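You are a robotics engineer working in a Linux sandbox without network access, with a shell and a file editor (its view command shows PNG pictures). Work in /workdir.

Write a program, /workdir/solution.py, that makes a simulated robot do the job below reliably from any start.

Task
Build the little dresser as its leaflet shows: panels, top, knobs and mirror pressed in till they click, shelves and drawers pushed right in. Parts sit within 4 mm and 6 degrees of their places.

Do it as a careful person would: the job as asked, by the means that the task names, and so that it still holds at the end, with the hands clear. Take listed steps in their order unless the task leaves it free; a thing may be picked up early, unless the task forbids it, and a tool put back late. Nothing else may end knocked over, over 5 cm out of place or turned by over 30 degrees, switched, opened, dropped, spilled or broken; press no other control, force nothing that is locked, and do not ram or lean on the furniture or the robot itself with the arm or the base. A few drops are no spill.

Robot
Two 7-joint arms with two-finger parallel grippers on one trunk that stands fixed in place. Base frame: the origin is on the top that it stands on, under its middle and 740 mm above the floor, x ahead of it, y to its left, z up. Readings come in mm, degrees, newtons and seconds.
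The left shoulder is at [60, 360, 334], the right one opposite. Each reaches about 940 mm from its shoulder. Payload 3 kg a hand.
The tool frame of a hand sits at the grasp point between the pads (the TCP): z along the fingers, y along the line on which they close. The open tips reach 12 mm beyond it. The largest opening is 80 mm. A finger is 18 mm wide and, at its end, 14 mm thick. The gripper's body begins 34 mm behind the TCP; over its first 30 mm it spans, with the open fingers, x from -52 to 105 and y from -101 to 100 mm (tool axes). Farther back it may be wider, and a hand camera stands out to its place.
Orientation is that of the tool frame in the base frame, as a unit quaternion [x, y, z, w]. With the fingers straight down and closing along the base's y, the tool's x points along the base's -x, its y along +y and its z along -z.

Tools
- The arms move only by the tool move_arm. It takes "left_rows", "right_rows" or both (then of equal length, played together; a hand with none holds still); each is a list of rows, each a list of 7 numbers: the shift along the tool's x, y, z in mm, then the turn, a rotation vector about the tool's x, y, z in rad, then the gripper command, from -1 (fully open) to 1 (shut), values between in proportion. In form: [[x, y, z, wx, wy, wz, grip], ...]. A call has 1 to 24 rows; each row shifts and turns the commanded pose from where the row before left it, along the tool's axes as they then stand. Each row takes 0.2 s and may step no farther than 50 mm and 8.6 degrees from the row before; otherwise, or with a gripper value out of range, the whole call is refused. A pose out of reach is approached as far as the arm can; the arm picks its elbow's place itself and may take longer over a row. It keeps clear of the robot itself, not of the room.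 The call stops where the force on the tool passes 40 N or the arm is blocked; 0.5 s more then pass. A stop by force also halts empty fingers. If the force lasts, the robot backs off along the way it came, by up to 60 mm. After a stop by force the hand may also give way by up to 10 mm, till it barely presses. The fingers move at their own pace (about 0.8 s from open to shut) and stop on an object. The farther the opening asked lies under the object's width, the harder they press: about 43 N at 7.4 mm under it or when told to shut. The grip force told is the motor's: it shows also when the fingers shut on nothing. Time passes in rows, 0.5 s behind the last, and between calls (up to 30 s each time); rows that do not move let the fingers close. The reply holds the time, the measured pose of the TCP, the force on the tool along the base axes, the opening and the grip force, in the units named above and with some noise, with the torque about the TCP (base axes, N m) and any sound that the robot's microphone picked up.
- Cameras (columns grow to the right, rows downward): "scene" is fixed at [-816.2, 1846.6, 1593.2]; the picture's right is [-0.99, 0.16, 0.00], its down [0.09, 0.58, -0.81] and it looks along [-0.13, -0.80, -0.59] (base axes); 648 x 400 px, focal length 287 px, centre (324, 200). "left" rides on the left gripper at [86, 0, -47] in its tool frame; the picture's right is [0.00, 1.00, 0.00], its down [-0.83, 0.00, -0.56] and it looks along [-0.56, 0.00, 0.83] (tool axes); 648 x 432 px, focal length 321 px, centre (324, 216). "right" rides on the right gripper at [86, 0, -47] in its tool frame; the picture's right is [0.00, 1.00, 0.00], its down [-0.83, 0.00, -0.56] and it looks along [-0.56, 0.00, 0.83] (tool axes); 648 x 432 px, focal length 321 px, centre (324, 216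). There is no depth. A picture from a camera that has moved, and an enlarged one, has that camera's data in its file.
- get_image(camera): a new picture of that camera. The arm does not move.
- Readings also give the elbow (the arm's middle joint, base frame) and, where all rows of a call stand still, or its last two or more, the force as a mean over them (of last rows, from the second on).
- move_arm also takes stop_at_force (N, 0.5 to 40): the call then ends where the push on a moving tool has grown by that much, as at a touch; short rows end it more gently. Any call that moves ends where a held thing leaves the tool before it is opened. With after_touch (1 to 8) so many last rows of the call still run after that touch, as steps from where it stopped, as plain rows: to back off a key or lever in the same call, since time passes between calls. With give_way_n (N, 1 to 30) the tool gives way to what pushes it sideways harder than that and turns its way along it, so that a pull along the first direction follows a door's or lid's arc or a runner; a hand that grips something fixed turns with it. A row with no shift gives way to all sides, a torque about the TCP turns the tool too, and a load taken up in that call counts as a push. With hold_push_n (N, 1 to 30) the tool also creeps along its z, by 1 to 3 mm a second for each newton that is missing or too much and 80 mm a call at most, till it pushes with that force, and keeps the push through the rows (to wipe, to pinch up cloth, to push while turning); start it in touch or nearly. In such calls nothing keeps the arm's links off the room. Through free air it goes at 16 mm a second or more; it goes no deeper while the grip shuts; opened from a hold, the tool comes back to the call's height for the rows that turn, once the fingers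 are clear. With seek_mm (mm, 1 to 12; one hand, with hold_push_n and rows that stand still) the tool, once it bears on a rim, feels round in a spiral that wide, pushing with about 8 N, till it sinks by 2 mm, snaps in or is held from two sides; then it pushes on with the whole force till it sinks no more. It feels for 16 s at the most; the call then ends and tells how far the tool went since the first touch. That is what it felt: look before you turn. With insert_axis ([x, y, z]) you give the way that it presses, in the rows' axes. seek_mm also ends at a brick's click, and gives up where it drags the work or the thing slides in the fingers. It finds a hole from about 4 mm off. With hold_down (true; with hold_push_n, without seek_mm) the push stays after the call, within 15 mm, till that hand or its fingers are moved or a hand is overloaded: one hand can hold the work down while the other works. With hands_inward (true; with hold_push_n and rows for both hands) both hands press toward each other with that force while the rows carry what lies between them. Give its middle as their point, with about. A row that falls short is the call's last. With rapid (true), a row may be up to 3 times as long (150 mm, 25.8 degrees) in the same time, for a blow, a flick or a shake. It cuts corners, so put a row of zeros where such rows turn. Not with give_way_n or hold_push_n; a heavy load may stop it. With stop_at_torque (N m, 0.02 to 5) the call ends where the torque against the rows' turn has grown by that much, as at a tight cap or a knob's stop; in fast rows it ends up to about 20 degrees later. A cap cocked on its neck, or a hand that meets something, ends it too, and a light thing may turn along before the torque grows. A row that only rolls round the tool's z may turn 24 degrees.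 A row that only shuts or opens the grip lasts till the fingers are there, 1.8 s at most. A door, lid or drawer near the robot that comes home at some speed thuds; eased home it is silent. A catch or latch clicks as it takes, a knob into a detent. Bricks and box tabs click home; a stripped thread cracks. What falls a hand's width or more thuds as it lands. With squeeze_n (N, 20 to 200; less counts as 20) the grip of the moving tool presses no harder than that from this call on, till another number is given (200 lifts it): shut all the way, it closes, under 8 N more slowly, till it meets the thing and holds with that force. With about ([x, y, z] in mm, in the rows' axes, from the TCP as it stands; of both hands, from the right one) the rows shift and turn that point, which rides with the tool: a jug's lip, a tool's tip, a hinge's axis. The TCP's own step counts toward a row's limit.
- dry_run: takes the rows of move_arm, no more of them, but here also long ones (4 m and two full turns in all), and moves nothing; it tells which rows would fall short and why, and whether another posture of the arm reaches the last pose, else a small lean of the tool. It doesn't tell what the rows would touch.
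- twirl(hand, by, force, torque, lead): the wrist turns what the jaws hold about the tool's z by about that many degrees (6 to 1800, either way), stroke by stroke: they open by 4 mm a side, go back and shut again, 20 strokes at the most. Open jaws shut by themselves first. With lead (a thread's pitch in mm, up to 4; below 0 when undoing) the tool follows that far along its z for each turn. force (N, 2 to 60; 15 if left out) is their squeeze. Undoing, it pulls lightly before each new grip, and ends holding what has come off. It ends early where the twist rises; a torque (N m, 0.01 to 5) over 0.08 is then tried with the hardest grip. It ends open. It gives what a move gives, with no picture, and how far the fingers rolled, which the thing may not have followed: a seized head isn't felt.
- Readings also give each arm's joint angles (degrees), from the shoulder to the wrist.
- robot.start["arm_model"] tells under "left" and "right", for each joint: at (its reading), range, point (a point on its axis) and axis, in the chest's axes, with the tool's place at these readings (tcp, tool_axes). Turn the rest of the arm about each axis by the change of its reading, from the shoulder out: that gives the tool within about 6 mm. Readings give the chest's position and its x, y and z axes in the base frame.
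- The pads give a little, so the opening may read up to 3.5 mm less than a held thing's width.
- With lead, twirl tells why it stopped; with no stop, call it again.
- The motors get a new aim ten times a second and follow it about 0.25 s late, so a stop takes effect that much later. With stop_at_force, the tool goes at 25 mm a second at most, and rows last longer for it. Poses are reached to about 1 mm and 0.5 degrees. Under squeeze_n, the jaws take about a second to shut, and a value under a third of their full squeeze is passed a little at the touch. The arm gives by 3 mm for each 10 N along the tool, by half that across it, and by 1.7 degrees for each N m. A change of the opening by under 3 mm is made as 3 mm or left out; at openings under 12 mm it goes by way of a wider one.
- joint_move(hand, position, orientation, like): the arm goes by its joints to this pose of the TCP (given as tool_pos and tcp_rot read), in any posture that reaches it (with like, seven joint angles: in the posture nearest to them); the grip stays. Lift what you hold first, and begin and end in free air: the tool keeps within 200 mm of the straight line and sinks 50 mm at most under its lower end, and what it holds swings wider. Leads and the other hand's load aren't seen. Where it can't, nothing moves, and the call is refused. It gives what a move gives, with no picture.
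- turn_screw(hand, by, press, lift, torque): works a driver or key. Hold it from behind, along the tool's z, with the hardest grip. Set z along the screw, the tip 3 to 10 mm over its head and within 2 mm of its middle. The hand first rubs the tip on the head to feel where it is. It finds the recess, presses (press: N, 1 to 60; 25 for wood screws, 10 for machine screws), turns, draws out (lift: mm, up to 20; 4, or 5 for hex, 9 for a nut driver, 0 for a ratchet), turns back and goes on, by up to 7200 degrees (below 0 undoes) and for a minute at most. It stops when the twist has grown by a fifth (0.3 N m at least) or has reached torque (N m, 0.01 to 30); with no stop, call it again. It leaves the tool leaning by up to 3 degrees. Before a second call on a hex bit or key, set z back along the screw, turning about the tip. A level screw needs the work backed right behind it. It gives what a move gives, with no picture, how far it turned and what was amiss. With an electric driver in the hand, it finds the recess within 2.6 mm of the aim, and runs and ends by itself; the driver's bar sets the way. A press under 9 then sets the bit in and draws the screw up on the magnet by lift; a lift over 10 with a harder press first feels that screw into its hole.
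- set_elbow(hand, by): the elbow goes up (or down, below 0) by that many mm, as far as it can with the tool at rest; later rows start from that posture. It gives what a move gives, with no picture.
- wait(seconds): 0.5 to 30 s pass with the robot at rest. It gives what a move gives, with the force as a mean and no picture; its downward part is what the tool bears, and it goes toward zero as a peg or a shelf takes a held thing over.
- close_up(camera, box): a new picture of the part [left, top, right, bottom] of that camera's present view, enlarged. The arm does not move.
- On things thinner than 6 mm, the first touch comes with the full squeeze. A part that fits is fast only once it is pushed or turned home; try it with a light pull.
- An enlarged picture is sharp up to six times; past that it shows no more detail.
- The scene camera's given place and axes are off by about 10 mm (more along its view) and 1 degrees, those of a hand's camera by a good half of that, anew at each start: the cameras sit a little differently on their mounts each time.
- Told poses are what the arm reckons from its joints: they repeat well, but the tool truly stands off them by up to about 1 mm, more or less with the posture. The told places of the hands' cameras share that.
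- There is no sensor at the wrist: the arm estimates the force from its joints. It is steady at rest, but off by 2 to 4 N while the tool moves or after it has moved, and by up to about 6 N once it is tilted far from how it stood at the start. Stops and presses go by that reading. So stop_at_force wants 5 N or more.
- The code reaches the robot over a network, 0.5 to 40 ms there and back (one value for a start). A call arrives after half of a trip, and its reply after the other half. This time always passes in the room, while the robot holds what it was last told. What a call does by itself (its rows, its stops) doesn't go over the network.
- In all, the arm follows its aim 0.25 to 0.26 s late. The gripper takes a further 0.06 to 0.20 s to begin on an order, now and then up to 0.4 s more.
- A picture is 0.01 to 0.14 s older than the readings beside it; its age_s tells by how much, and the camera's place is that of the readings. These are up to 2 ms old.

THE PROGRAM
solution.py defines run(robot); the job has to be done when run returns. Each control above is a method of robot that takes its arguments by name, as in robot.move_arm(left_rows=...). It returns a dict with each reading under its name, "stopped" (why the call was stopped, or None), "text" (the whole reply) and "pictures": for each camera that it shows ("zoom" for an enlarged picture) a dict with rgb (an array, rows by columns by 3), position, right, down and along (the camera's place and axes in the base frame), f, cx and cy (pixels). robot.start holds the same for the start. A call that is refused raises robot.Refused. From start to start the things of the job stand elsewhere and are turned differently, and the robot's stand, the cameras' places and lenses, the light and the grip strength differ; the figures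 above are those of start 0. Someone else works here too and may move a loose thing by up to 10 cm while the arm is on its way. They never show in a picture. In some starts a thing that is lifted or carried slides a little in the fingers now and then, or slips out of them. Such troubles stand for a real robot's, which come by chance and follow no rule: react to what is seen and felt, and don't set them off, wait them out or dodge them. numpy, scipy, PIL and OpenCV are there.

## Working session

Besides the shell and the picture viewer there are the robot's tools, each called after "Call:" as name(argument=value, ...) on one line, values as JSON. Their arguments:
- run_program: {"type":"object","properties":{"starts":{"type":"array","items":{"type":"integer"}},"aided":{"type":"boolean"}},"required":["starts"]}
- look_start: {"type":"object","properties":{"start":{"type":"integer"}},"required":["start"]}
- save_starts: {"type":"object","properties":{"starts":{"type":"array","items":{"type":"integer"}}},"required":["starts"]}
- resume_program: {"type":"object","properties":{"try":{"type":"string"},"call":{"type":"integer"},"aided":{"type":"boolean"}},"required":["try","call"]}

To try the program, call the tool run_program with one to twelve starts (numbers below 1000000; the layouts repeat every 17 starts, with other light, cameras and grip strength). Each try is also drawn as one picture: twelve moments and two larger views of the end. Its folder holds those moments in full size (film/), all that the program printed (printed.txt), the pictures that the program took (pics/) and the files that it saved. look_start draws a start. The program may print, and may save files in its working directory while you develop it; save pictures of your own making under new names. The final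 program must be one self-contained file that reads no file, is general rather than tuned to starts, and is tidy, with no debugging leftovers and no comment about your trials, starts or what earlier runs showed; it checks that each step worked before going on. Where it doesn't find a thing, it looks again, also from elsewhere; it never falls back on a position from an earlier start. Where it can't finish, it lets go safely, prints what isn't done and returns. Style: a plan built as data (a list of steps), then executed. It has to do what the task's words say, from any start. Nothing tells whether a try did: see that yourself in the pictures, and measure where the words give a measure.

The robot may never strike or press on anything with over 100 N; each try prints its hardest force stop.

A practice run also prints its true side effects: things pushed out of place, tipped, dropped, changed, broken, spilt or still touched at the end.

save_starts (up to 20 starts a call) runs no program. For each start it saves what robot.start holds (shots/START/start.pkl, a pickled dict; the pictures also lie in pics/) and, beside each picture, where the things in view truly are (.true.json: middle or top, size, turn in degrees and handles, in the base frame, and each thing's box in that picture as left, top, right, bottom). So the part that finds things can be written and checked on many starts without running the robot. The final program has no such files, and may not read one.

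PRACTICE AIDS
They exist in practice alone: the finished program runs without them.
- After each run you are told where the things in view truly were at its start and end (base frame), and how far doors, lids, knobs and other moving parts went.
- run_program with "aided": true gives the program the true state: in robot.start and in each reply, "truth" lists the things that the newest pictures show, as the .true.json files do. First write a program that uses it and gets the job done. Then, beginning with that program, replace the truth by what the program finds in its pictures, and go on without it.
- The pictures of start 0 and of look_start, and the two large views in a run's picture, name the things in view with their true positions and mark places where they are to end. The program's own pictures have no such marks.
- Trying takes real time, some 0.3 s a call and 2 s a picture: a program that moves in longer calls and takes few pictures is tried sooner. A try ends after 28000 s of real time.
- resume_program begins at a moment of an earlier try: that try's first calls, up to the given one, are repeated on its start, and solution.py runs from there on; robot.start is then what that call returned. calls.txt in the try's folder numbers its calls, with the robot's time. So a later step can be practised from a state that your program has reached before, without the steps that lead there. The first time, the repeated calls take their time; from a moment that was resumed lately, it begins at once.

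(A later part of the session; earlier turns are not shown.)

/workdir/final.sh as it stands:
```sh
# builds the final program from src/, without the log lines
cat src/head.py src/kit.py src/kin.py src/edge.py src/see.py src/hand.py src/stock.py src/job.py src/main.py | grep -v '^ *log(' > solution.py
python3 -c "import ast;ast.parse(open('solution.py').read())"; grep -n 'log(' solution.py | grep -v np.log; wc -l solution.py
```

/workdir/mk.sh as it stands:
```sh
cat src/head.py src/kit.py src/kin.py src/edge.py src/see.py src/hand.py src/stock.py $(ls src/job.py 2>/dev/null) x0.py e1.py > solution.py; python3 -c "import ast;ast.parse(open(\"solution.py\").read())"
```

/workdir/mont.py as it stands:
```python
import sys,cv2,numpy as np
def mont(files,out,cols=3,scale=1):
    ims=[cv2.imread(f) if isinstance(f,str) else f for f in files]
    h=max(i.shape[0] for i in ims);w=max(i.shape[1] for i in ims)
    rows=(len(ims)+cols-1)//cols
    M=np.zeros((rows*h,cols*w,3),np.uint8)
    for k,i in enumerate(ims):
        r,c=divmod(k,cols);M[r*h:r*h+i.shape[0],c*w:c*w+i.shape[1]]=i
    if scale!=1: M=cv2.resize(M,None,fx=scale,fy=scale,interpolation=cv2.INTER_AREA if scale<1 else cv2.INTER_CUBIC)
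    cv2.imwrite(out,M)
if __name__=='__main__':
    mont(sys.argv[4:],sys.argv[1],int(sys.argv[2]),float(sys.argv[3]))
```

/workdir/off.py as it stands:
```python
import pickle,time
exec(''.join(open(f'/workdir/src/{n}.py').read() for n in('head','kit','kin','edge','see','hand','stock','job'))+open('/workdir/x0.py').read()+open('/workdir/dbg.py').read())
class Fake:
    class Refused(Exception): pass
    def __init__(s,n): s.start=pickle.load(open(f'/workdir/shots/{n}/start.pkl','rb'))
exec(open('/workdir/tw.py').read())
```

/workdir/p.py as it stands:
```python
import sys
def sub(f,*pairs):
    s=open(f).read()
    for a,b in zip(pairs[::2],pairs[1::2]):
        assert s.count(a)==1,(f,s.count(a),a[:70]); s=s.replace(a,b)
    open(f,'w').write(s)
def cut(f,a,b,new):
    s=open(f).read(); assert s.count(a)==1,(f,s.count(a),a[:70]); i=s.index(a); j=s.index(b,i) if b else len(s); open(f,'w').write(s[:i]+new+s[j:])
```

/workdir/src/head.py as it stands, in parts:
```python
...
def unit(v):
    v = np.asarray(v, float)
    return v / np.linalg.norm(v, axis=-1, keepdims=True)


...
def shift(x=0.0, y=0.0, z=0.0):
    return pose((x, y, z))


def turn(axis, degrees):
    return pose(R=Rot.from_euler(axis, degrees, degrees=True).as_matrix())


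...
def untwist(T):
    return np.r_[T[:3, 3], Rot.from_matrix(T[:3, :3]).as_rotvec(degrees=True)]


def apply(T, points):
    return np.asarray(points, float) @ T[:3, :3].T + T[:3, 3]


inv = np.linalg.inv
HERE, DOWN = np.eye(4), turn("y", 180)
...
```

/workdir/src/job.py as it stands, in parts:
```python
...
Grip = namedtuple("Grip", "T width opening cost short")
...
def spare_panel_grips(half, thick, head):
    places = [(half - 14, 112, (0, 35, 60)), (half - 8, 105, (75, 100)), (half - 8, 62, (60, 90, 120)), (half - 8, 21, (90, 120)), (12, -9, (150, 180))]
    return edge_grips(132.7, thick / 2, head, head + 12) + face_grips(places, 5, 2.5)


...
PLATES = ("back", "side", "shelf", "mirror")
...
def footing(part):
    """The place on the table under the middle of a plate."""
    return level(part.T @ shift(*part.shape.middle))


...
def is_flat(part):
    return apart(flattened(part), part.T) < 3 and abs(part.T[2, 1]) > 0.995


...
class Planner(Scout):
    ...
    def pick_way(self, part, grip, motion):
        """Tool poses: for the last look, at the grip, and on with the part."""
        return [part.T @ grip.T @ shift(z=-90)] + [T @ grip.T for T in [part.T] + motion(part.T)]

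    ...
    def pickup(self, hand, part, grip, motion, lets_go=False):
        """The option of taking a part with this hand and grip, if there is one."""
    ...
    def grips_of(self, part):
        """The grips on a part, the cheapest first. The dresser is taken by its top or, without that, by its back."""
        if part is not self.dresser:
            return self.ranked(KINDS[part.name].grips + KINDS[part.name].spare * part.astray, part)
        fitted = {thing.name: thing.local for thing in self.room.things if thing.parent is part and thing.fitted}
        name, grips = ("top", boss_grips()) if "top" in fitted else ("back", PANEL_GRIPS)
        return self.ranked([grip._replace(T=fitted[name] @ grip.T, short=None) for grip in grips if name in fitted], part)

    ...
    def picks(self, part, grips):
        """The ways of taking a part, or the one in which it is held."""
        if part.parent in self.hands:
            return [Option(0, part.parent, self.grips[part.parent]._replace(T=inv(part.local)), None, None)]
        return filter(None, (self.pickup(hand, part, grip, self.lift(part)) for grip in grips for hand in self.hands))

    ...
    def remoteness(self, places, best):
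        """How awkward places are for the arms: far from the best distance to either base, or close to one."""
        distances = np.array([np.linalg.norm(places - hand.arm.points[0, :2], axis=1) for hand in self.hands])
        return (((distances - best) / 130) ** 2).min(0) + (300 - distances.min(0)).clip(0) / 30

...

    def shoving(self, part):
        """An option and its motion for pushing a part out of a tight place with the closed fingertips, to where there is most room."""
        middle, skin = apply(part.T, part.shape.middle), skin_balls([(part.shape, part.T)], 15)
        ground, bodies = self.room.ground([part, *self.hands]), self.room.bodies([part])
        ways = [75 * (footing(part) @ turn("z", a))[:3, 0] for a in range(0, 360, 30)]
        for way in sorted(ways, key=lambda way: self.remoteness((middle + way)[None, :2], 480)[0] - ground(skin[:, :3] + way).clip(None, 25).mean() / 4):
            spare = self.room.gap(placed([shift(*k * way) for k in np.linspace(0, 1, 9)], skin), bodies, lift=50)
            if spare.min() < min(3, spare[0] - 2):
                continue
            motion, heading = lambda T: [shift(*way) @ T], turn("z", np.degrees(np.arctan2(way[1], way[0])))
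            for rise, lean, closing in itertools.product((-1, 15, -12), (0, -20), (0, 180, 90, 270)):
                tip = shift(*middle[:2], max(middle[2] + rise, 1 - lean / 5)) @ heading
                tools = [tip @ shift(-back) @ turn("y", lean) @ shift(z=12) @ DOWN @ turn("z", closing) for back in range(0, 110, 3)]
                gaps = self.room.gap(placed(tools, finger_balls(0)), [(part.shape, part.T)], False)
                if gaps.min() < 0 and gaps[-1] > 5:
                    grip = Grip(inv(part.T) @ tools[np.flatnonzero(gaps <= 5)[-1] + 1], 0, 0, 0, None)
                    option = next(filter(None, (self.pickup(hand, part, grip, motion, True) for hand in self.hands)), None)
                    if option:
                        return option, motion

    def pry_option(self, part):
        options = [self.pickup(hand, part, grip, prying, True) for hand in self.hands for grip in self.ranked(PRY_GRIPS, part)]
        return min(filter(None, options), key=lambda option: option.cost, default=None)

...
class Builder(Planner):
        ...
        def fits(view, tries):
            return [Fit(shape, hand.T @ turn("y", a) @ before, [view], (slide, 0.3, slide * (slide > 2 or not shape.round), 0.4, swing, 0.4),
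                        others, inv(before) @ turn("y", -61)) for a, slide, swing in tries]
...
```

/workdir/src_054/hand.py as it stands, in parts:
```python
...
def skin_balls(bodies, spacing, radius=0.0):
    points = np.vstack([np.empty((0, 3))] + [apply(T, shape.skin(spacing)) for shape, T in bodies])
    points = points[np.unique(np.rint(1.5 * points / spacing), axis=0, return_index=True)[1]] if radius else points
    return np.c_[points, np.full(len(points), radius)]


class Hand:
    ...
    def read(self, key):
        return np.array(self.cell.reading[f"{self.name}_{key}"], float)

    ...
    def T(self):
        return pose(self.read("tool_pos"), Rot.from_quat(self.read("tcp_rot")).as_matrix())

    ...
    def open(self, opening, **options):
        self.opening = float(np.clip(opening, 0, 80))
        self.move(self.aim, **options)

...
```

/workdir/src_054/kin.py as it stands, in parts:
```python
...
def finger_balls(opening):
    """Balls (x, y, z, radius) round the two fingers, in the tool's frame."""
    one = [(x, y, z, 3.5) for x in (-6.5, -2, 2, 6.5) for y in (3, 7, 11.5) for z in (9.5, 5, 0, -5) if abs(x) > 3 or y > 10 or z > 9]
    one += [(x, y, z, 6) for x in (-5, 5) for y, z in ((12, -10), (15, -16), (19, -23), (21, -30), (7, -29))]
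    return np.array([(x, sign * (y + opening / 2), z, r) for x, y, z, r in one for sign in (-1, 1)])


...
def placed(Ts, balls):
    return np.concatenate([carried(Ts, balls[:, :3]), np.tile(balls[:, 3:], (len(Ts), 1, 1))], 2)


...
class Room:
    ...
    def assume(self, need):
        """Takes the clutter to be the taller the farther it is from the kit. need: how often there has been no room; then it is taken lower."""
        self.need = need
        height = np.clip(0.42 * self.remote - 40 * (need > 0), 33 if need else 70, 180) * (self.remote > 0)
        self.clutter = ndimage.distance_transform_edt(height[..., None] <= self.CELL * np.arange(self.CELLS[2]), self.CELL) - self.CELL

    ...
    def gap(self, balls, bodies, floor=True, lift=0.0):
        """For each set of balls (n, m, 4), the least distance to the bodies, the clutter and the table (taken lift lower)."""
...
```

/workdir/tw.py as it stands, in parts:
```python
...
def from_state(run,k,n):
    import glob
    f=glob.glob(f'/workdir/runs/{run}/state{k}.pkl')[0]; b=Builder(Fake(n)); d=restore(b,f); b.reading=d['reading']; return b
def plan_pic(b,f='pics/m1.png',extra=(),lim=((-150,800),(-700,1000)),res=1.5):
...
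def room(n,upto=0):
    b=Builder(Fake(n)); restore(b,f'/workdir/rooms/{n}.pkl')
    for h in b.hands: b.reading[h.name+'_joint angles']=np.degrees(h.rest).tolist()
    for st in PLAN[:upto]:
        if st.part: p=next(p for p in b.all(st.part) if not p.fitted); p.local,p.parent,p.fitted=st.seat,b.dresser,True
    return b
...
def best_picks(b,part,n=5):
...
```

Call:
resume_program(try="054_start7", call=493)

```text
start 7: the program ran to its end; ended at 780 s after 109 calls; force stops 0; side effects: none; picture: runs/056_start7/film.png
truly, at the start (base frame, mm): dresser plinth middle [238.0, 113.0, 9.0], turned 44.0 degrees; slide-in shelf middle [441.0, 237.0, 49.0], turned -3.0 degrees; slide-in shelf middle [439.0, 196.0, 49.0], turned -3.0 degrees; little drawer middle [200.0, -88.0, 19.0], turned 155.0 degrees; little drawer middle [420.0, -116.0, 19.0], turned -178.0 degrees; little drawer middle [228.0, -253.0, 19.0], turned 167.0 degrees; back panel middle [447.0, 360.0, 80.0], turned -3.0 degrees; side panel middle [445.0, 319.0, 80.0], turned -93.0 degrees; side panel middle [443.0, 278.0, 80.0], turned -93.0 degrees; dresser top middle [233.0, 328.0, 14.0], turned -71.0 degrees; drawer knob middle [446.0, -243.0, 20.0], turned -92.0 degrees; drawer knob middle [477.0, -292.0, 8.0], turned -1.0 degrees; round mirror middle [438.0, 155.0, 57.0], turned -3.0 degrees; dresser leaflet middle [646.0, -77.0, 133.0], turned -91.0 degrees; dish divider middle [265.0, 495.0, 35.0], turned -180.0 degrees; carousel leaflet middle [459.0, 750.0, 133.0], turned -90.0 degrees
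truly, at the end (base frame, mm): dresser plinth middle [423.0, 27.0, 54.0], turned 76.0 degrees; slide-in shelf middle [334.0, 50.0, 57.0], turned -104.0 degrees; slide-in shelf middle [375.0, 39.0, 57.0], turned 76.0 degrees; little drawer middle [200.0, -88.0, 19.0], turned 155.0 degrees; little drawer middle [420.0, -116.0, 19.0], turned -178.0 degrees; little drawer middle [228.0, -253.0, 19.0], turned 167.0 degrees; back panel middle [356.0, 45.0, 10.0], turned -104.0 degrees; side panel middle [370.0, 102.0, 57.0], turned -104.0 degrees; side panel middle [341.0, -13.0, 57.0], turned 76.0 degrees; dresser top middle [282.0, 63.0, 54.0], turned 76.0 degrees; round mirror middle [437.0, 155.0, 57.0], turned -2.0 degrees; panel block middle [441.0, 257.0, 10.0], turned -92.0 degrees; dresser leaflet middle [646.0, -77.0, 133.0], turned -91.0 degrees
slide shelf 2 in: no grip gets the shelf to its place
slide shelf 2 in: the shelf is not where it was
```

Call:
resume_program(try="053_start7", call=420)

```text
start 7: the program ran to its end; ended at 873 s after 237 calls; force stops 0; side effects: none; picture: runs/057_start7/film.png
truly, at the start (base frame, mm): dresser plinth middle [238.0, 113.0, 9.0], turned 44.0 degrees; slide-in shelf middle [441.0, 237.0, 49.0], turned -3.0 degrees; slide-in shelf middle [439.0, 196.0, 49.0], turned -3.0 degrees; little drawer middle [200.0, -88.0, 19.0], turned 155.0 degrees; little drawer middle [420.0, -116.0, 19.0], turned -178.0 degrees; little drawer middle [228.0, -253.0, 19.0], turned 167.0 degrees; back panel middle [447.0, 360.0, 80.0], turned -3.0 degrees; side panel middle [445.0, 319.0, 80.0], turned -93.0 degrees; side panel middle [443.0, 278.0, 80.0], turned -93.0 degrees; dresser top middle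 [233.0, 328.0, 14.0], turned -71.0 degrees; drawer knob middle [446.0, -243.0, 20.0], turned -92.0 degrees; drawer knob middle [477.0, -292.0, 8.0], turned -1.0 degrees; round mirror middle [438.0, 155.0, 57.0], turned -3.0 degrees; dresser leaflet middle [646.0, -77.0, 133.0], turned -91.0 degrees; dish divider middle [265.0, 495.0, 35.0], turned -180.0 degrees; carousel leaflet middle [459.0, 750.0, 133.0], turned -90.0 degrees
truly, at the end (base frame, mm): dresser plinth middle [503.0, 10.0, 54.0], turned 75.0 degrees; slide-in shelf middle [415.0, 35.0, 57.0], turned 75.0 degrees; slide-in shelf middle [455.0, 24.0, 57.0], turned -105.0 degrees; little drawer middle [200.0, -88.0, 19.0], turned 155.0 degrees; little drawer middle [228.0, -253.0, 19.0], turned 167.0 degrees; back panel middle [436.0, 28.0, 10.0], turned -105.0 degrees; side panel middle [452.0, 85.0, 57.0], turned -105.0 degrees; side panel middle [420.0, -28.0, 57.0], turned 75.0 degrees; dresser top middle [363.0, 49.0, 54.0], turned 75.0 degrees; round mirror middle [434.0, 154.0, 57.0], turned -2.0 degrees; dresser leaflet middle [646.0, -77.0, 133.0], turned -91.0 degrees; panel block middle [438.0, 257.0, 10.0], turned -92.0 degrees; knob block middle [446.0, -243.0, 9.0], turned -92.0 degrees
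slide shelf 1 in: no grip gets the shelf to its place
slide shelf 1 in: no grip gets the shelf to its place
slide shelf 1 in: the shelf is not where it was
slide shelf 2 in: no grip gets the shelf to its place
slide shelf 2 in: the shelf is not where it was
slide shelf 2 in: the shelf is not where it was
```

```bash
cd /workdir && for r in 037_start8 038_start19 038_start24 038_start26 041_start32 041_start33 041_start34; do echo "-- $r"; grep -B4 '^LOST' runs/$r/log.txt | grep -v '^  pic' | cut -c1-130; done 2>&1 | head -60; for d in runs/043*/; do grep -c 'LOST\|slid in' $d/log.txt; done | tr '\n' ' '
```

```text
-- 037_start8
in block 0.77 [-0.3 0.0 -0.1 0.0 0.1 -0.0]
grip side left 4.70 [0.3 -0.7 0.0 -0.3 0.3 0.0]
  STOP 143.40 stopped in row 4 (left hand): the held thing left the tool; the commanded pose is now the measured one None [2.5 -23
TROUBLE the left hand did not get where it should
LOST side 0.00 ['heard: snap']
-- 038_start19
measure top 0.77 [-2.8 -0.6 -0.3 0.0 0.0 -0.6]
grip top right 45.90 [-0.1 -0.4 0.2 0.0 -0.1 -0.0]
  STOP 246.30 stopped in row 2 (right hand): the held thing left the tool; the commanded pose is now the measured one None [48.4 4
TROUBLE the right hand did not get where it should
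LOST top 7.40 ['heard: snap', 'heard: snap']
-- 038_start24
measure drawer 0.79 [-0.1 -0.2 0.1 0.0 0.0 0.0]
grip drawer left 2.50 [0.4 -0.0 -0.1 -0.1 0.0 -0.1]
  STOP 709.10 stopped in row 1 (left hand): the held thing left the tool; the commanded pose is now the measured one 12 [78.5 41.9
TROUBLE the left hand did not get where it should
LOST drawer 0.00 ['heard: snap', 'heard: snap']
-- 038_start26
measure top 0.90 [-1.4 1.1 0.3 0.0 0.0 -0.2]
grip top right 46.00 [-0.1 -0.3 -0.3 -0.3 -0.0 0.0]
  STOP 274.60 stopped (right hand): the held thing left the tool; the commanded pose is now the measured one None
TROUBLE the right arm was stopped on its way
LOST top 0.00 ['heard: snap', 'heard: snap']
-- 041_start32
measure drawer 0.82 [0.7 0.1 0.2 -0.0 0.0 0.2]
grip drawer left 36.50 [-0.1 -0.6 0.9 0.0 -0.1 0.2]
  STOP 672.50 stopped in row 2 (left hand): the held thing left the tool; the commanded pose is now the measured one None [58.1 11
TROUBLE the left hand did not get where it should
LOST drawer 12.60 ['heard: snap', 'heard: snap']
--
measure drawer 0.79 [0.4 0.5 0.2 -0.0 0.0 -0.1]
grip drawer right 36.50 [0.1 -0.3 0.4 0.2 0.2 0.1]
  STOP 847.90 stopped in row 2 (right hand): the held thing left the tool; the commanded pose is now the measured one None [38.8 4
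TROUBLE the right hand did not get where it should
LOST drawer 0.00 ['heard: snap', 'heard: snap']
-- 041_start33
measure plinth 0.76 [0.1 0.2 0.2 -0.0 -0.0 0.1]
grip plinth left 45.80 [0.5 0.5 -0.3 -0.1 -0.3 0.0]
  STOP 442.50 stopped in row 13 (left hand): the held thing left the tool; the commanded pose is now the measured one 22 [60.5 35.
TROUBLE the left hand did not get where it should
LOST plinth 4.90 ['heard: snap', 'heard: snap']
--
measure drawer 0.81 [1.1 0.2 0.1 -0.0 -0.0 0.3]
grip drawer left 36.40 [0.7 0.3 -0.0 -0.2 0.2 -0.1]
  STOP 837.70 stopped (left hand): the held thing left the tool; the commanded pose is now the measured one None
TROUBLE the left arm was stopped on its way
LOST drawer 0.00 ['heard: snap', 'heard: thud']
-- 041_start34
measure drawer 0.85 [-0.1 -0.1 0.1 -0.0 0.0 -0.1]
grip drawer right 36.60 [0.7 -0.2 0.7 0.3 -0.1 0.3]
  STOP 588.80 stopped (right hand): the held thing left the tool; the commanded pose is now the measured one None
TROUBLE the right arm was stopped on its way
LOST drawer 0.00 ['heard: snap', 'heard: thud']
0 0 0 0 0 0 0 0 0 
```

```bash
cd /workdir && echo '{"steps":[0,1,2,3,4,17],"seed":2,"drop":{"back":1,"side":1,"top":1,"mirror":1}}' > cfg.json && sh mk.sh
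```

```text
(no output)
```

Call:
run_program(starts=[1,2,4,6,8,10,12,14])

```text
start 1: the program ran to its end; ended at 576 s after 470 calls; force stops 0; side effects: none; picture: runs/058_start1/film.png
truly, at the start (base frame, mm): dresser plinth middle [408.0, 26.0, 9.0], turned -28.0 degrees; slide-in shelf middle [530.0, 276.0, 49.0], turned -13.0 degrees; slide-in shelf middle [520.0, 236.0, 49.0], turned -13.0 degrees; little drawer middle [420.0, -149.0, 19.0], turned 171.0 degrees; little drawer middle [216.0, -212.0, 19.0], turned 163.0 degrees; back panel middle [559.0, 395.0, 80.0], turned -13.0 degrees; side panel middle [549.0, 355.0, 80.0], turned -103.0 degrees; side panel middle [539.0, 316.0, 80.0], turned -103.0 degrees; dresser top middle [362.0, 309.0, 14.0], turned 87.0 degrees; drawer knob middle [523.0, -260.0, 8.0], turned 110.0 degrees; round mirror middle [511.0, 196.0, 57.0], turned -13.0 degrees; dresser leaflet middle [644.0, -65.0, 133.0], turned -90.0 degrees; panel block middle [535.0, 296.0, 10.0], turned -103.0 degrees; white corner tray middle [469.0, -440.0, 15.0], turned -90.0 degrees; dish divider middle [265.0, 495.0, 35.0], turned -180.0 degrees; dish divider middle [265.0, 535.0, 35.0], turned -180.0 degrees
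truly, at the end (base frame, mm): dresser plinth middle [410.0, 27.0, 9.0], turned -28.0 degrees; slide-in shelf middle [529.0, 275.0, 49.0], turned -13.0 degrees; slide-in shelf middle [520.0, 235.0, 49.0], turned -13.0 degrees; little drawer middle [226.0, -45.0, 19.0], turned 151.0 degrees; little drawer middle [420.0, -149.0, 19.0], turned 171.0 degrees; little drawer middle [216.0, -212.0, 19.0], turned 163.0 degrees; back panel middle [431.0, 66.0, 79.0], turned -28.0 degrees; side panel middle [356.0, 52.0, 79.0], turned 152.0 degrees; side panel middle [460.0, -4.0, 79.0], turned 152.0 degrees; dresser top middle [410.0, 27.0, 154.0], turned -28.0 degrees; drawer knob middle [377.0, -242.0, 20.0], turned -89.0 degrees; round mirror middle [421.0, 48.0, 206.0], turned -29.0 degrees; dresser leaflet middle [644.0, -65.0, 133.0], turned -90.0 degrees; panel block middle [534.0, 295.0, 10.0], turned -103.0 degrees
press the back panel in: the left hand did not get where it should
press the back panel in: the back is not where it was
press the left side in: the left arm was stopped on its way
press the left side in: the side is not where it was
press the top on: the right arm was stopped on its way
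press the top on: the top is not where it was
press the mirror in: the mirror is not where it was

start 2: the program ran to its end; ended at 205 s after 130 calls; force stops 0; side effects: none; picture: runs/058_start2/film.png
truly, at the start (base frame, mm): dresser plinth middle [301.0, 79.0, 9.0], turned 1.0 degrees; slide-in shelf middle [512.0, 288.0, 49.0], turned 19.0 degrees; slide-in shelf middle [526.0, 250.0, 49.0], turned 19.0 degrees; little drawer middle [430.0, -75.0, 19.0], turned 177.0 degrees; little drawer middle [237.0, -247.0, 19.0], turned 170.0 degrees; back panel middle [471.0, 404.0, 80.0], turned 19.0 degrees; side panel middle [485.0, 366.0, 80.0], turned -71.0 degrees; side panel middle [499.0, 327.0, 80.0], turned -71.0 degrees; dresser top middle [302.0, 274.0, 14.0], turned 79.0 degrees; round mirror middle [539.0, 211.0, 57.0], turned 19.0 degrees; dresser leaflet middle [620.0, -88.0, 133.0], turned -91.0 degrees; panel block middle [505.0, 308.0, 10.0], turned -71.0 degrees; dish divider middle [265.0, 495.0, 35.0], turned -180.0 degrees; knob block middle [422.0, -205.0, 9.0], turned -83.0 degrees; dish divider middle [265.0, 535.0, 35.0], turned -180.0 degrees; dish divider middle [265.0, 575.0, 35.0], turned -180.0 degrees
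truly, at the end (base frame, mm): dresser plinth middle [301.0, 79.0, 9.0], turned 1.0 degrees; slide-in shelf middle [512.0, 288.0, 49.0], turned 19.0 degrees; slide-in shelf middle [526.0, 250.0, 49.0], turned 19.0 degrees; little drawer middle [430.0, -75.0, 19.0], turned 177.0 degrees; little drawer middle [237.0, -247.0, 19.0], turned 170.0 degrees; back panel middle [435.0, 467.0, 14.0], turned 20.0 degrees; side panel middle [485.0, 366.0, 80.0], turned -71.0 degrees; side panel middle [499.0, 327.0, 80.0], turned -71.0 degrees; dresser top middle [302.0, 274.0, 14.0], turned 79.0 degrees; round mirror middle [539.0, 211.0, 57.0], turned 19.0 degrees
press the back panel in: the right arm was stopped on its way
press the back panel in: the back is not where it was
press the back panel in: no grip gets the back to its place
press the back panel in: no grip gets the back to its place
press the back panel in: no grip gets the back to its place
press the back panel in: no grip gets the back to its place
FAILED 1

start 4: the program ran to its end; ended at 197 s after 128 calls; force stops 0; side effects: none; picture: runs/058_start4/film.png
truly, at the start (base frame, mm): dresser plinth middle [341.0, 462.0, 9.0], turned 151.0 degrees; slide-in shelf middle [497.0, 671.0, 49.0], turned -8.0 degrees; slide-in shelf middle [492.0, 630.0, 49.0], turned -8.0 degrees; little drawer middle [236.0, 303.0, 19.0], turned 180.0 degrees; little drawer middle [444.0, 301.0, 19.0], turned 179.0 degrees; little drawer middle [284.0, 149.0, 19.0], turned -179.0 degrees; back panel middle [514.0, 793.0, 80.0], turned -8.0 degrees; side panel middle [508.0, 752.0, 80.0], turned -98.0 degrees; side panel middle [503.0, 712.0, 80.0], turned -98.0 degrees; dresser top middle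 [182.0, 661.0, 14.0], turned -104.0 degrees; drawer knob middle [451.0, 125.0, 8.0], turned -118.0 degrees; drawer knob middle [512.0, 86.0, 8.0], turned 35.0 degrees; round mirror middle [486.0, 590.0, 57.0], turned -8.0 degrees; knob block middle [434.0, 176.0, 9.0], turned -90.0 degrees; white corner tray middle [469.0, -40.0, 15.0], turned -90.0 degrees; dresser leaflet middle [627.0, 328.0, 133.0], turned -88.0 degrees
truly, at the end (base frame, mm): dresser plinth middle [341.0, 462.0, 9.0], turned 151.0 degrees; slide-in shelf middle [497.0, 671.0, 49.0], turned -8.0 degrees; slide-in shelf middle [492.0, 630.0, 49.0], turned -8.0 degrees; little drawer middle [236.0, 303.0, 19.0], turned 180.0 degrees; little drawer middle [444.0, 301.0, 19.0], turned 179.0 degrees; little drawer middle [284.0, 149.0, 19.0], turned -179.0 degrees; back panel middle [510.0, 772.0, 81.0], turned -8.0 degrees; side panel middle [508.0, 749.0, 80.0], turned -98.0 degrees; side panel middle [503.0, 712.0, 80.0], turned -98.0 degrees; dresser top middle [182.0, 661.0, 14.0], turned -104.0 degrees; round mirror middle [486.0, 590.0, 57.0], turned -8.0 degrees
press the back panel in: the left arm was stopped on its way
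press the back panel in: the back is not where it was
press the back panel in: no grip gets the back to its place
press the back panel in: no grip gets the back to its place
press the back panel in: no grip gets the back to its place
press the back panel in: no grip gets the back to its place
FAILED 1

start 6: the program ran to its end; ended at 341 s after 252 calls; force stops 0; side effects: none; picture: runs/058_start6/film.png
truly, at the start (base frame, mm): dresser plinth middle [295.0, 139.0, 9.0], turned -120.0 degrees; slide-in shelf middle [495.0, 375.0, 49.0], turned -1.0 degrees; slide-in shelf middle [494.0, 334.0, 49.0], turned -1.0 degrees; little drawer middle [250.0, -19.0, 19.0], turned 177.0 degrees; little drawer middle [425.0, -14.0, 19.0], turned -180.0 degrees; little drawer middle [256.0, -163.0, 19.0], turned 174.0 degrees; back panel middle [497.0, 498.0, 80.0], turned -1.0 degrees; side panel middle [497.0, 457.0, 80.0], turned -91.0 degrees; side panel middle [496.0, 416.0, 80.0], turned -91.0 degrees; dresser top middle [265.0, 412.0, 14.0], turned 26.0 degrees; round mirror middle [494.0, 293.0, 57.0], turned -1.0 degrees; dresser leaflet middle [626.0, 31.0, 133.0], turned -90.0 degrees; dish divider middle [265.0, 595.0, 35.0], turned -180.0 degrees; dish divider middle [265.0, 635.0, 35.0], turned -180.0 degrees; panel block middle [495.0, 396.0, 10.0], turned -91.0 degrees; dish divider middle [265.0, 675.0, 35.0], turned -180.0 degrees
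truly, at the end (base frame, mm): dresser plinth middle [295.0, 139.0, 9.0], turned -120.0 degrees; slide-in shelf middle [493.0, 375.0, 49.0], turned -1.0 degrees; slide-in shelf middle [493.0, 334.0, 49.0], turned -1.0 degrees; little drawer middle [250.0, -19.0, 19.0], turned 177.0 degrees; little drawer middle [425.0, -14.0, 19.0], turned -180.0 degrees; little drawer middle [256.0, -163.0, 19.0], turned 174.0 degrees; back panel middle [333.0, 116.0, 79.0], turned -120.0 degrees; side panel middle [594.0, 356.0, 17.0], turned 179.0 degrees; side panel middle [323.0, 191.0, 79.0], turned -120.0 degrees; dresser top middle [265.0, 412.0, 14.0], turned 26.0 degrees; round mirror middle [493.0, 293.0, 57.0], turned -1.0 degrees
press the back panel in: the left arm was stopped on its way
press the back panel in: the back is not where it was
press the left side in: the left arm was stopped on its way
press the left side in: the side is not where it was
press the right side in: no grip gets the side to its place
press the right side in: no grip gets the side to its place
press the right side in: no grip gets the side to its place
press the right side in: no grip gets the side to its place
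FAILED 3

start 8: the program ran to its end; ended at 524 s after 391 calls; force stops 0; side effects: none; picture: runs/058_start8/film.png
truly, at the start (base frame, mm): dresser plinth middle [373.0, 94.0, 9.0], turned 28.0 degrees; slide-in shelf middle [465.0, 300.0, 49.0], turned 15.0 degrees; slide-in shelf middle [476.0, 261.0, 49.0], turned 15.0 degrees; little drawer middle [436.0, -121.0, 19.0], turned 177.0 degrees; little drawer middle [229.0, -240.0, 19.0], turned -157.0 degrees; back panel middle [434.0, 419.0, 80.0], turned 15.0 degrees; side panel middle [444.0, 380.0, 80.0], turned -75.0 degrees; side panel middle [455.0, 340.0, 80.0], turned -75.0 degrees; dresser top middle [262.0, 284.0, 14.0], turned -21.0 degrees; drawer knob middle [475.0, -296.0, 8.0], turned 109.0 degrees; round mirror middle [486.0, 221.0, 57.0], turned 15.0 degrees; dresser leaflet middle [628.0, -66.0, 133.0], turned -89.0 degrees; panel block middle [460.0, 320.0, 10.0], turned -75.0 degrees; knob block middle [430.0, -230.0, 9.0], turned -90.0 degrees; dish divider middle [265.0, 495.0, 35.0], turned -180.0 degrees; dish divider middle [265.0, 535.0, 35.0], turned -180.0 degrees
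truly, at the end (base frame, mm): dresser plinth middle [400.0, 40.0, 9.0], turned 90.0 degrees; slide-in shelf middle [465.0, 300.0, 49.0], turned 15.0 degrees; slide-in shelf middle [476.0, 261.0, 49.0], turned 15.0 degrees; little drawer middle [264.0, -89.0, 19.0], turned 149.0 degrees; little drawer middle [436.0, -121.0, 19.0], turned 177.0 degrees; little drawer middle [229.0, -240.0, 19.0], turned -157.0 degrees; back panel middle [356.0, 40.0, 79.0], turned 90.0 degrees; side panel middle [403.0, -19.0, 79.0], turned 91.0 degrees; side panel middle [191.0, 450.0, 25.0], turned -44.0 degrees; dresser top middle [262.0, 284.0, 14.0], turned -22.0 degrees; drawer knob middle [408.0, -192.0, 8.0], turned 178.0 degrees; round mirror middle [486.0, 221.0, 57.0], turned 15.0 degrees
press the back panel in: the left arm was stopped on its way
press the back panel in: the back is not where it was
press the left side in: the right arm was stopped on its way
press the left side in: the side is not where it was
press the left side in: the left arm was stopped on its way
press the left side in: the side is not where it was
press the left side in: no grip gets the side to its place
press the left side in: the side is not where it was
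press the right side in: no grip gets the side to its place
press the right side in: no grip gets the side to its place
press the right side in: no grip gets the side to its place
press the right side in: no grip gets the side to its place
FAILED 3

start 10: the program ran to its end; ended at 1028 s after 777 calls; force stops 0; side effects: dr mirror was dropped, not set down; dr top was dropped, not set down; dr back was dropped, not set down; dr side0 was dropped, not set down; picture: runs/058_start10/film.png
truly, at the start (base frame, mm): dresser plinth middle [393.0, 31.0, 9.0], turned -24.0 degrees; slide-in shelf middle [493.0, 295.0, 49.0], turned -6.0 degrees; slide-in shelf middle [488.0, 254.0, 49.0], turned -6.0 degrees; little drawer middle [411.0, -113.0, 19.0], turned -179.0 degrees; back panel middle [506.0, 417.0, 80.0], turned -6.0 degrees; side panel middle [502.0, 377.0, 80.0], turned -96.0 degrees; side panel middle [497.0, 336.0, 80.0], turned -96.0 degrees; dresser top middle [305.0, 214.0, 14.0], turned 17.0 degrees; round mirror middle [484.0, 214.0, 57.0], turned -6.0 degrees; dresser leaflet middle [623.0, -62.0, 133.0], turned -92.0 degrees; panel block middle [495.0, 316.0, 10.0], turned -96.0 degrees; knob block middle [420.0, -212.0, 9.0], turned -86.0 degrees; dish divider middle [265.0, 495.0, 35.0], turned -180.0 degrees; dish divider middle [265.0, 535.0, 35.0], turned -180.0 degrees; carousel leaflet middle [459.0, 750.0, 133.0], turned -90.0 degrees; dish divider middle [265.0, 575.0, 35.0], turned -180.0 degrees
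truly, at the end (base frame, mm): dresser plinth middle [402.0, 39.0, 9.0], turned -89.0 degrees; slide-in shelf middle [503.0, 294.0, 49.0], turned -9.0 degrees; slide-in shelf middle [495.0, 254.0, 49.0], turned -9.0 degrees; little drawer middle [194.0, -7.0, 19.0], turned -171.0 degrees; little drawer middle [411.0, -113.0, 19.0], turned -179.0 degrees; little drawer middle [199.0, -208.0, 19.0], turned 149.0 degrees; back panel middle [446.0, 40.0, 79.0], turned -89.0 degrees; side panel middle [400.0, -20.0, 79.0], turned 91.0 degrees; side panel middle [398.0, 98.0, 79.0], turned -89.0 degrees; dresser top middle [402.0, 39.0, 154.0], turned -89.0 degrees; round mirror middle [426.0, 40.0, 206.0], turned -89.0 degrees; dresser leaflet middle [623.0, -62.0, 133.0], turned -92.0 degrees; knob block middle [420.0, -212.0, 9.0], turned -86.0 degrees; panel block middle [505.0, 315.0, 10.0], turned -99.0 degrees
press the back panel in: the left arm was stopped on its way
press the back panel in: the back is not where it was
press the left side in: the left arm was stopped on its way
press the left side in: the side is not where it was
press the right side in: no grip gets the side to its place
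press the right side in: the side is not where it was
press the right side in: no grip gets the side to its place
press the right side in: no grip gets the side to its place
press the right side in: the side is not where it was
press the right side in: the right arm does not get there
press the right side in: the right arm does not get there
press the right side in: the side is not where it was
press the top on: the top is not where it was
press the top on: the right arm was stopped on its way
press the top on: the top is not where it was
press the mirror in: the left hand did not get where it should
press the mirror in: the mirror is not where it was

start 12: the program ran to its end; ended at 701 s after 572 calls; force stops 0; side effects: none; picture: runs/058_start12/film.png
truly, at the start (base frame, mm): dresser plinth middle [308.0, 28.0, 9.0], turned -176.0 degrees; slide-in shelf middle [561.0, 278.0, 49.0], turned 10.0 degrees; slide-in shelf middle [568.0, 238.0, 49.0], turned 10.0 degrees; little drawer middle [265.0, -123.0, 19.0], turned 177.0 degrees; little drawer middle [444.0, -106.0, 19.0], turned 180.0 degrees; little drawer middle [220.0, -247.0, 19.0], turned -165.0 degrees; back panel middle [541.0, 400.0, 80.0], turned 10.0 degrees; side panel middle [548.0, 359.0, 80.0], turned -80.0 degrees; side panel middle [555.0, 319.0, 80.0], turned -80.0 degrees; dresser top middle [290.0, 281.0, 14.0], turned 31.0 degrees; round mirror middle [575.0, 198.0, 57.0], turned 10.0 degrees; dresser leaflet middle [631.0, -103.0, 133.0], turned -89.0 degrees; panel block middle [558.0, 299.0, 10.0], turned -80.0 degrees; knob block middle [424.0, -223.0, 9.0], turned -87.0 degrees; white corner tray middle [469.0, -440.0, 15.0], turned -90.0 degrees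; dish divider middle [265.0, 495.0, 35.0], turned -180.0 degrees
truly, at the end (base frame, mm): dresser plinth middle [309.0, 28.0, 9.0], turned -176.0 degrees; slide-in shelf middle [561.0, 278.0, 49.0], turned 10.0 degrees; slide-in shelf middle [567.0, 237.0, 49.0], turned 10.0 degrees; little drawer middle [265.0, -123.0, 19.0], turned 177.0 degrees; little drawer middle [444.0, -106.0, 19.0], turned 180.0 degrees; little drawer middle [220.0, -247.0, 19.0], turned -165.0 degrees; back panel middle [312.0, -16.0, 79.0], turned -176.0 degrees; side panel middle [250.0, 27.0, 79.0], turned -176.0 degrees; side panel middle [368.0, 35.0, 79.0], turned -176.0 degrees; dresser top middle [309.0, 28.0, 154.0], turned -176.0 degrees; drawer knob middle [396.0, -277.0, 8.0], turned 57.0 degrees; drawer knob middle [440.0, -188.0, 8.0], turned 43.0 degrees; drawer knob middle [486.0, -313.0, 8.0], turned -3.0 degrees; round mirror middle [311.0, 4.0, 206.0], turned -176.0 degrees; dresser leaflet middle [631.0, -103.0, 133.0], turned -89.0 degrees; knob block middle [424.0, -223.0, 9.0], turned -87.0 degrees
press the back panel in: the left arm was stopped on its way
press the back panel in: the back is not where it was
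press the back panel in: no grip gets the back to its place
press the back panel in: the back is not where it was
press the left side in: the left hand did not get where it should
press the top on: the top is not where it was
press the top on: the right arm was stopped on its way
press the top on: the top is not where it was
press the mirror in: the right arm was stopped on its way
press the mirror in: the mirror is not where it was

start 14: the program ran to its end; ended at 219 s after 132 calls; force stops 0; side effects: none; picture: runs/058_start14/film.png
truly, at the start (base frame, mm): dresser plinth middle [397.0, 52.0, 9.0], turned 29.0 degrees; slide-in shelf middle [412.0, 264.0, 49.0], turned 0.0 degrees; slide-in shelf middle [413.0, 223.0, 49.0], turned 0.0 degrees; little drawer middle [436.0, -129.0, 19.0], turned -169.0 degrees; little drawer middle [262.0, -182.0, 19.0], turned 176.0 degrees; back panel middle [411.0, 387.0, 80.0], turned 0.0 degrees; side panel middle [412.0, 346.0, 80.0], turned -90.0 degrees; side panel middle [412.0, 305.0, 80.0], turned -90.0 degrees; drawer knob middle [487.0, -214.0, 8.0], turned 93.0 degrees; drawer knob middle [522.0, -315.0, 8.0], turned -98.0 degrees; round mirror middle [413.0, 182.0, 57.0], turned 0.0 degrees; dresser leaflet middle [640.0, -5.0, 133.0], turned -89.0 degrees; panel block middle [412.0, 285.0, 10.0], turned -90.0 degrees; knob block middle [444.0, -241.0, 9.0], turned -101.0 degrees; dish divider middle [265.0, 495.0, 35.0], turned -180.0 degrees; dish divider middle [265.0, 535.0, 35.0], turned -180.0 degrees
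truly, at the end (base frame, mm): dresser plinth middle [397.0, 52.0, 9.0], turned 29.0 degrees; slide-in shelf middle [412.0, 264.0, 49.0], turned 1.0 degrees; slide-in shelf middle [413.0, 223.0, 49.0], turned 1.0 degrees; little drawer middle [214.0, -20.0, 19.0], turned -168.0 degrees; little drawer middle [436.0, -129.0, 19.0], turned -169.0 degrees; little drawer middle [262.0, -182.0, 19.0], turned 176.0 degrees; back panel middle [510.0, 524.0, 5.0], turned -44.0 degrees; side panel middle [412.0, 346.0, 80.0], turned -89.0 degrees; side panel middle [412.0, 305.0, 80.0], turned -89.0 degrees; dresser top middle [128.0, 184.0, 14.0], turned -25.0 degrees; round mirror middle [413.0, 182.0, 57.0], turned 1.0 degrees
press the back panel in: the left arm was stopped on its way
press the back panel in: the back is not where it was
press the back panel in: no grip gets the back to its place
press the back panel in: no grip gets the back to its place
press the back panel in: no grip gets the back to its place
press the back panel in: no grip gets the back to its place
FAILED 1
```

```bash
cd /workdir && cat > t13.py <<'E'
exec(open('off.py').read())
from mont import mont
import sys
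ims=[]
for a in sys.argv[1:]:
    run,k=a.split(':')
    b=from_state(run,int(k),int(run.split('start')[1])%17); b.room.assume(2)
    part=[p for p in b.room.things if p.astray and not p.fitted][0]
    c=footing(part)[:2,3]
    print(run,part.name,untwist(footing(part)).round()[[0,1,5]],part.T[2].round(2),is_flat(part))
    best_picks(b,part,7)
    ims.append(plan_pic(b,None,extra=[(part.shape,part.T)],lim=((c[0]-220,c[0]+220),(c[1]-220,c[1]+220)),res=0.95))
mont(ims,'pics/m1.png',3,1)
E
python3 t13.py 058_start2:2 058_start4:2 058_start6:4 058_start8:4 058_start14:2
```

```text
058_start2 back [435. 466.  20.] [-0.   -0.99 -0.13 21.05] False
back [454.9  410.34  21.05] 0 fit; 7:-43.7 7:-43.7
058_start4 back [510. 772. 172.] [-0.   -0.32  0.95 25.08] False
back [512.9  790.5   25.08] 0 fit; 39:-1.4 39:-1.4 39:-1.5 39:-1.5 19:-1.6 19:-1.6 19:-1.6
058_start6 side [593. 357. 179.] [ 0.25 -0.97  0.   17.12] False
side [594.03 416.79  17.12] 0 fit; 15:-16.6 15:-35.9 75:-62.9 75:-62.9 75:-63.1 75:-63.1 76:-63.4
058_start8 side [ 192.  450. -134.] [-0.    0.94  0.34  4.18] False
side [232.27 411.05   4.18] 0 fit; 20:-5.9 20:-5.9 74:-55.0 74:-55.0 73:-57.0 73:-57.0 70:-60.0
058_start14 back [509. 523. -45.] [-0.05 -1.   -0.01  8.19] False
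back [466.87 481.14   8.19] 0 fit; 3:-43.5 3:-43.5
```

View /workdir/pics/m1.png

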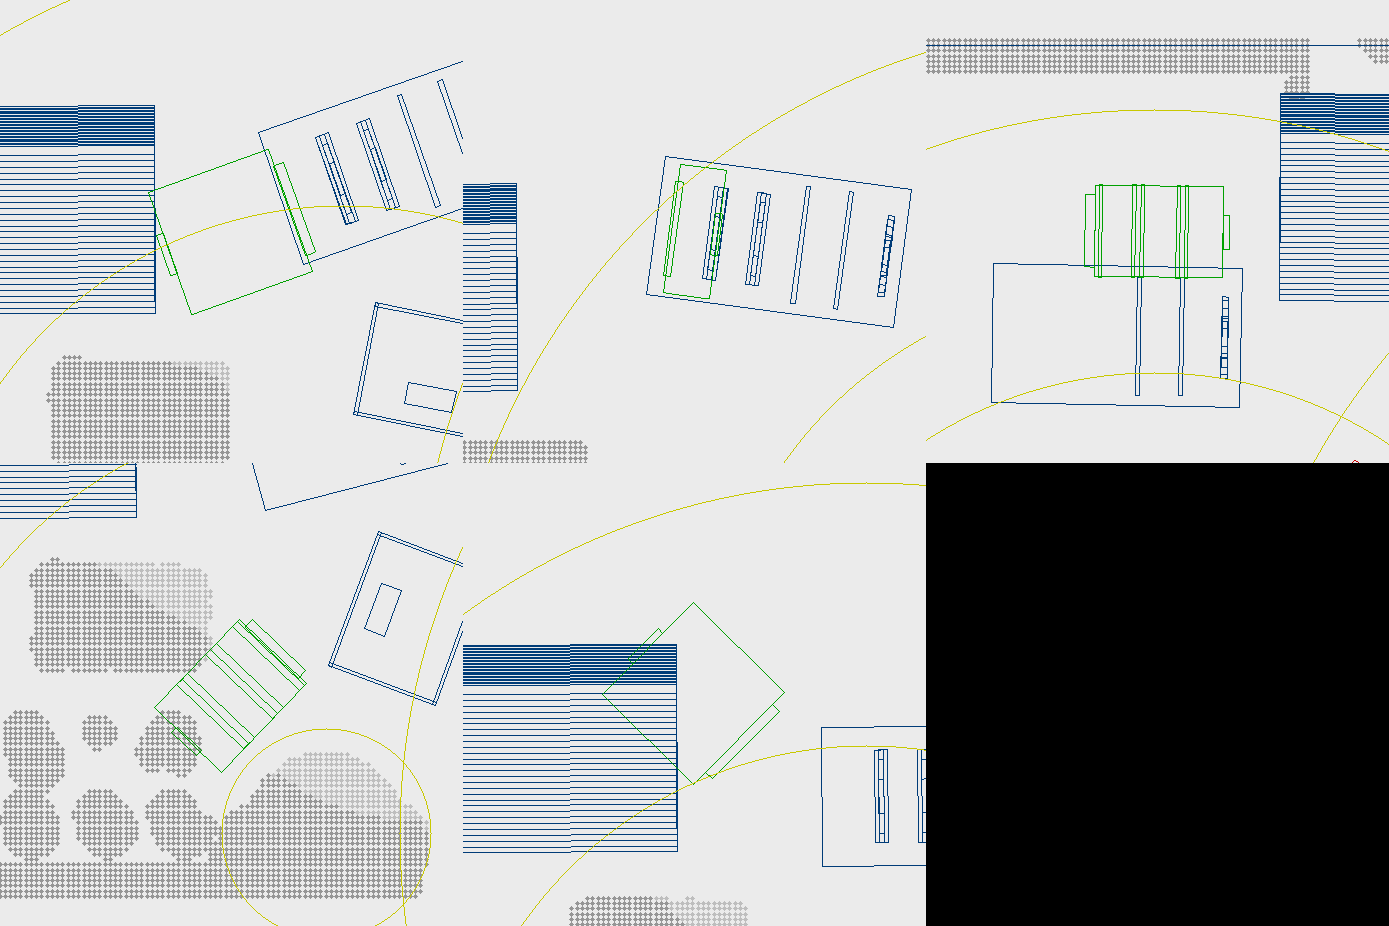

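```bash
cd /workdir && python3 - <<'E'
from p import *
cut('src/job.py','    def shoving(self, part):','    def pry_option(','''    def touching(self, part, tool, back):
        """The grip in which the closed fingertips all but touch a part when they come to the pose tool from the direction back, if they meet it."""
        tools = [shift(*k * back) @ tool for k in range(0, 110, 2)]
        gaps = self.room.gap(placed(tools, finger_balls(0)), [(part.shape, part.T)], False)
        return [Grip(inv(part.T) @ tools[np.flatnonzero(gaps <= 3)[-1] + 1], 0, 0, 0, None)] if gaps.min() < 0 and gaps[-1] > 3 else []

    def shoving(self, part):
        """An option and its motion for getting a part out of a tight place with the closed fingertips, and whether they press on its top to drag it."""
        middle, skin = apply(part.T, part.shape.middle), skin_balls([(part.shape, part.T)], 15)
        ground, bodies = self.room.ground([part, *self.hands]), self.room.bodies([part])
        tips = lambda point, heading, lean: [shift(*point) @ turn("z", heading) @ turn("y", lean) @ shift(z=12) @ DOWN @ turn("z", a) for a in (0, 180, 90, 270)]
        lying = part.name in PLATES and abs(part.T[2, 1]) > 0.8
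        points = apply(part.T, part.shape.middle + part.shape.half * np.mgrid[-0.6:0.7:0.6, 0:1, -0.6:0.7:0.6].reshape(3, -1).T) if lying else []
        drags = [grip for lean in (0, 25) for point in sorted(points, key=lambda point: np.linalg.norm(point - middle)) for heading in range(0, 90 + 11 * lean, 30)
                 for tool in tips(point, heading, lean) for grip in self.touching(part, tool, -tool[:3, 2])
                 if self.hands[0].fits(self.pick_way(part, grip, lambda T: []), 0, [part], skip=[self.hands[1]]) > 0]
        ways = {heading: 75 * turn("z", heading)[:3, 0] for heading in np.degrees(np.arctan2(*footing(part)[1::-1, 0])) + np.arange(0, 360, 30)}
        merit = lambda way: ground(skin[:, :3] + way).mean() / 4 - self.remoteness((middle + way)[None, :2], 480)[0]
        for heading, way in sorted(ways.items(), key=lambda item: -merit(item[1])):
            spare = self.room.gap(placed([shift(*k * way) for k in np.linspace(0, 1, 9)], skin), bodies, lift=50)
            if spare.min() < min(spare[0], 0) - 8:
                continue
            pushes = [grip for rise, lean in itertools.product((-1, 15, -12), (0, -20))
                      for tool in tips((*middle[:2], max(middle[2] + rise, 1 - lean / 5)), heading, lean) for grip in self.touching(part, tool, -unit(way))]
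            for k, grip in enumerate(drags[:100] + pushes):
                option = next(filter(None, (self.pickup(hand, part, grip, lambda T: [shift(*way) @ T], True) for hand in self.hands)), None)
                if option:
                    return option, lambda T: [shift(*way) @ T], k < len(drags[:100])

''')
sub('src/job.py','(half - 14, 112, (0, 35, 60))','(half - 7, 112, (0, 35, 60))')
E
cat > t14.py <<'E'
exec(open('off.py').read())
import sys
for a in sys.argv[1:]:
    run,k=a.split(':')
    b=from_state(run,int(k),int(run.split('start')[1])%17); b.room.assume(2)
    part=[p for p in b.room.things if p.astray and not p.fitted][0]
    t=time.time(); r=b.shoving(part)
    print(run,'picks',len(list(itertools.islice(b.picks(part,b.grips_of(part)),3))),r and (r[2],(r[1](HERE)[0])[:2,3],untwist(part.T@r[0].grip.T).round()),round(time.time()-t))
E
python3 t14.py 058_start2:2 058_start4:2 058_start6:4 058_start8:4 058_start14:2 054_start5:9 054_start7:9 054_start15:18 053_start7:8
```

```text
058_start2 picks 0 (True, array([-70.63, -25.24]), array([429., 456.,  39.,  44., 164.,  36.])) 4
058_start4 picks 3 None 4
058_start6 picks 0 (True, array([65.48, 36.58]), array([594., 398.,  43.,   0., 180.,  -0.])) 4
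058_start8 picks 0 (True, array([ 72.83, -17.93]), array([ 197.,  441.,   46., -150.,  -40.,    9.])) 12
058_start14 picks 0 (True, array([ 53.38, -52.69]), array([ 506.,  468.,   26., -127.,  127.,   -0.])) 5
054_start5 picks 0 (True, array([-64.27, -38.66]), array([363., 330.,  33., 127., 127.,   0.])) 3
054_start7 picks 0 (True, array([74.93, -3.28]), array([443., 282.,  41.,   0., 180.,  -0.])) 3
054_start15 picks 0 None 9
053_start7 picks 0 (False, array([74.92, -3.51]), array([365., 218.,  67., 130., 124.,   0.])) 1
```

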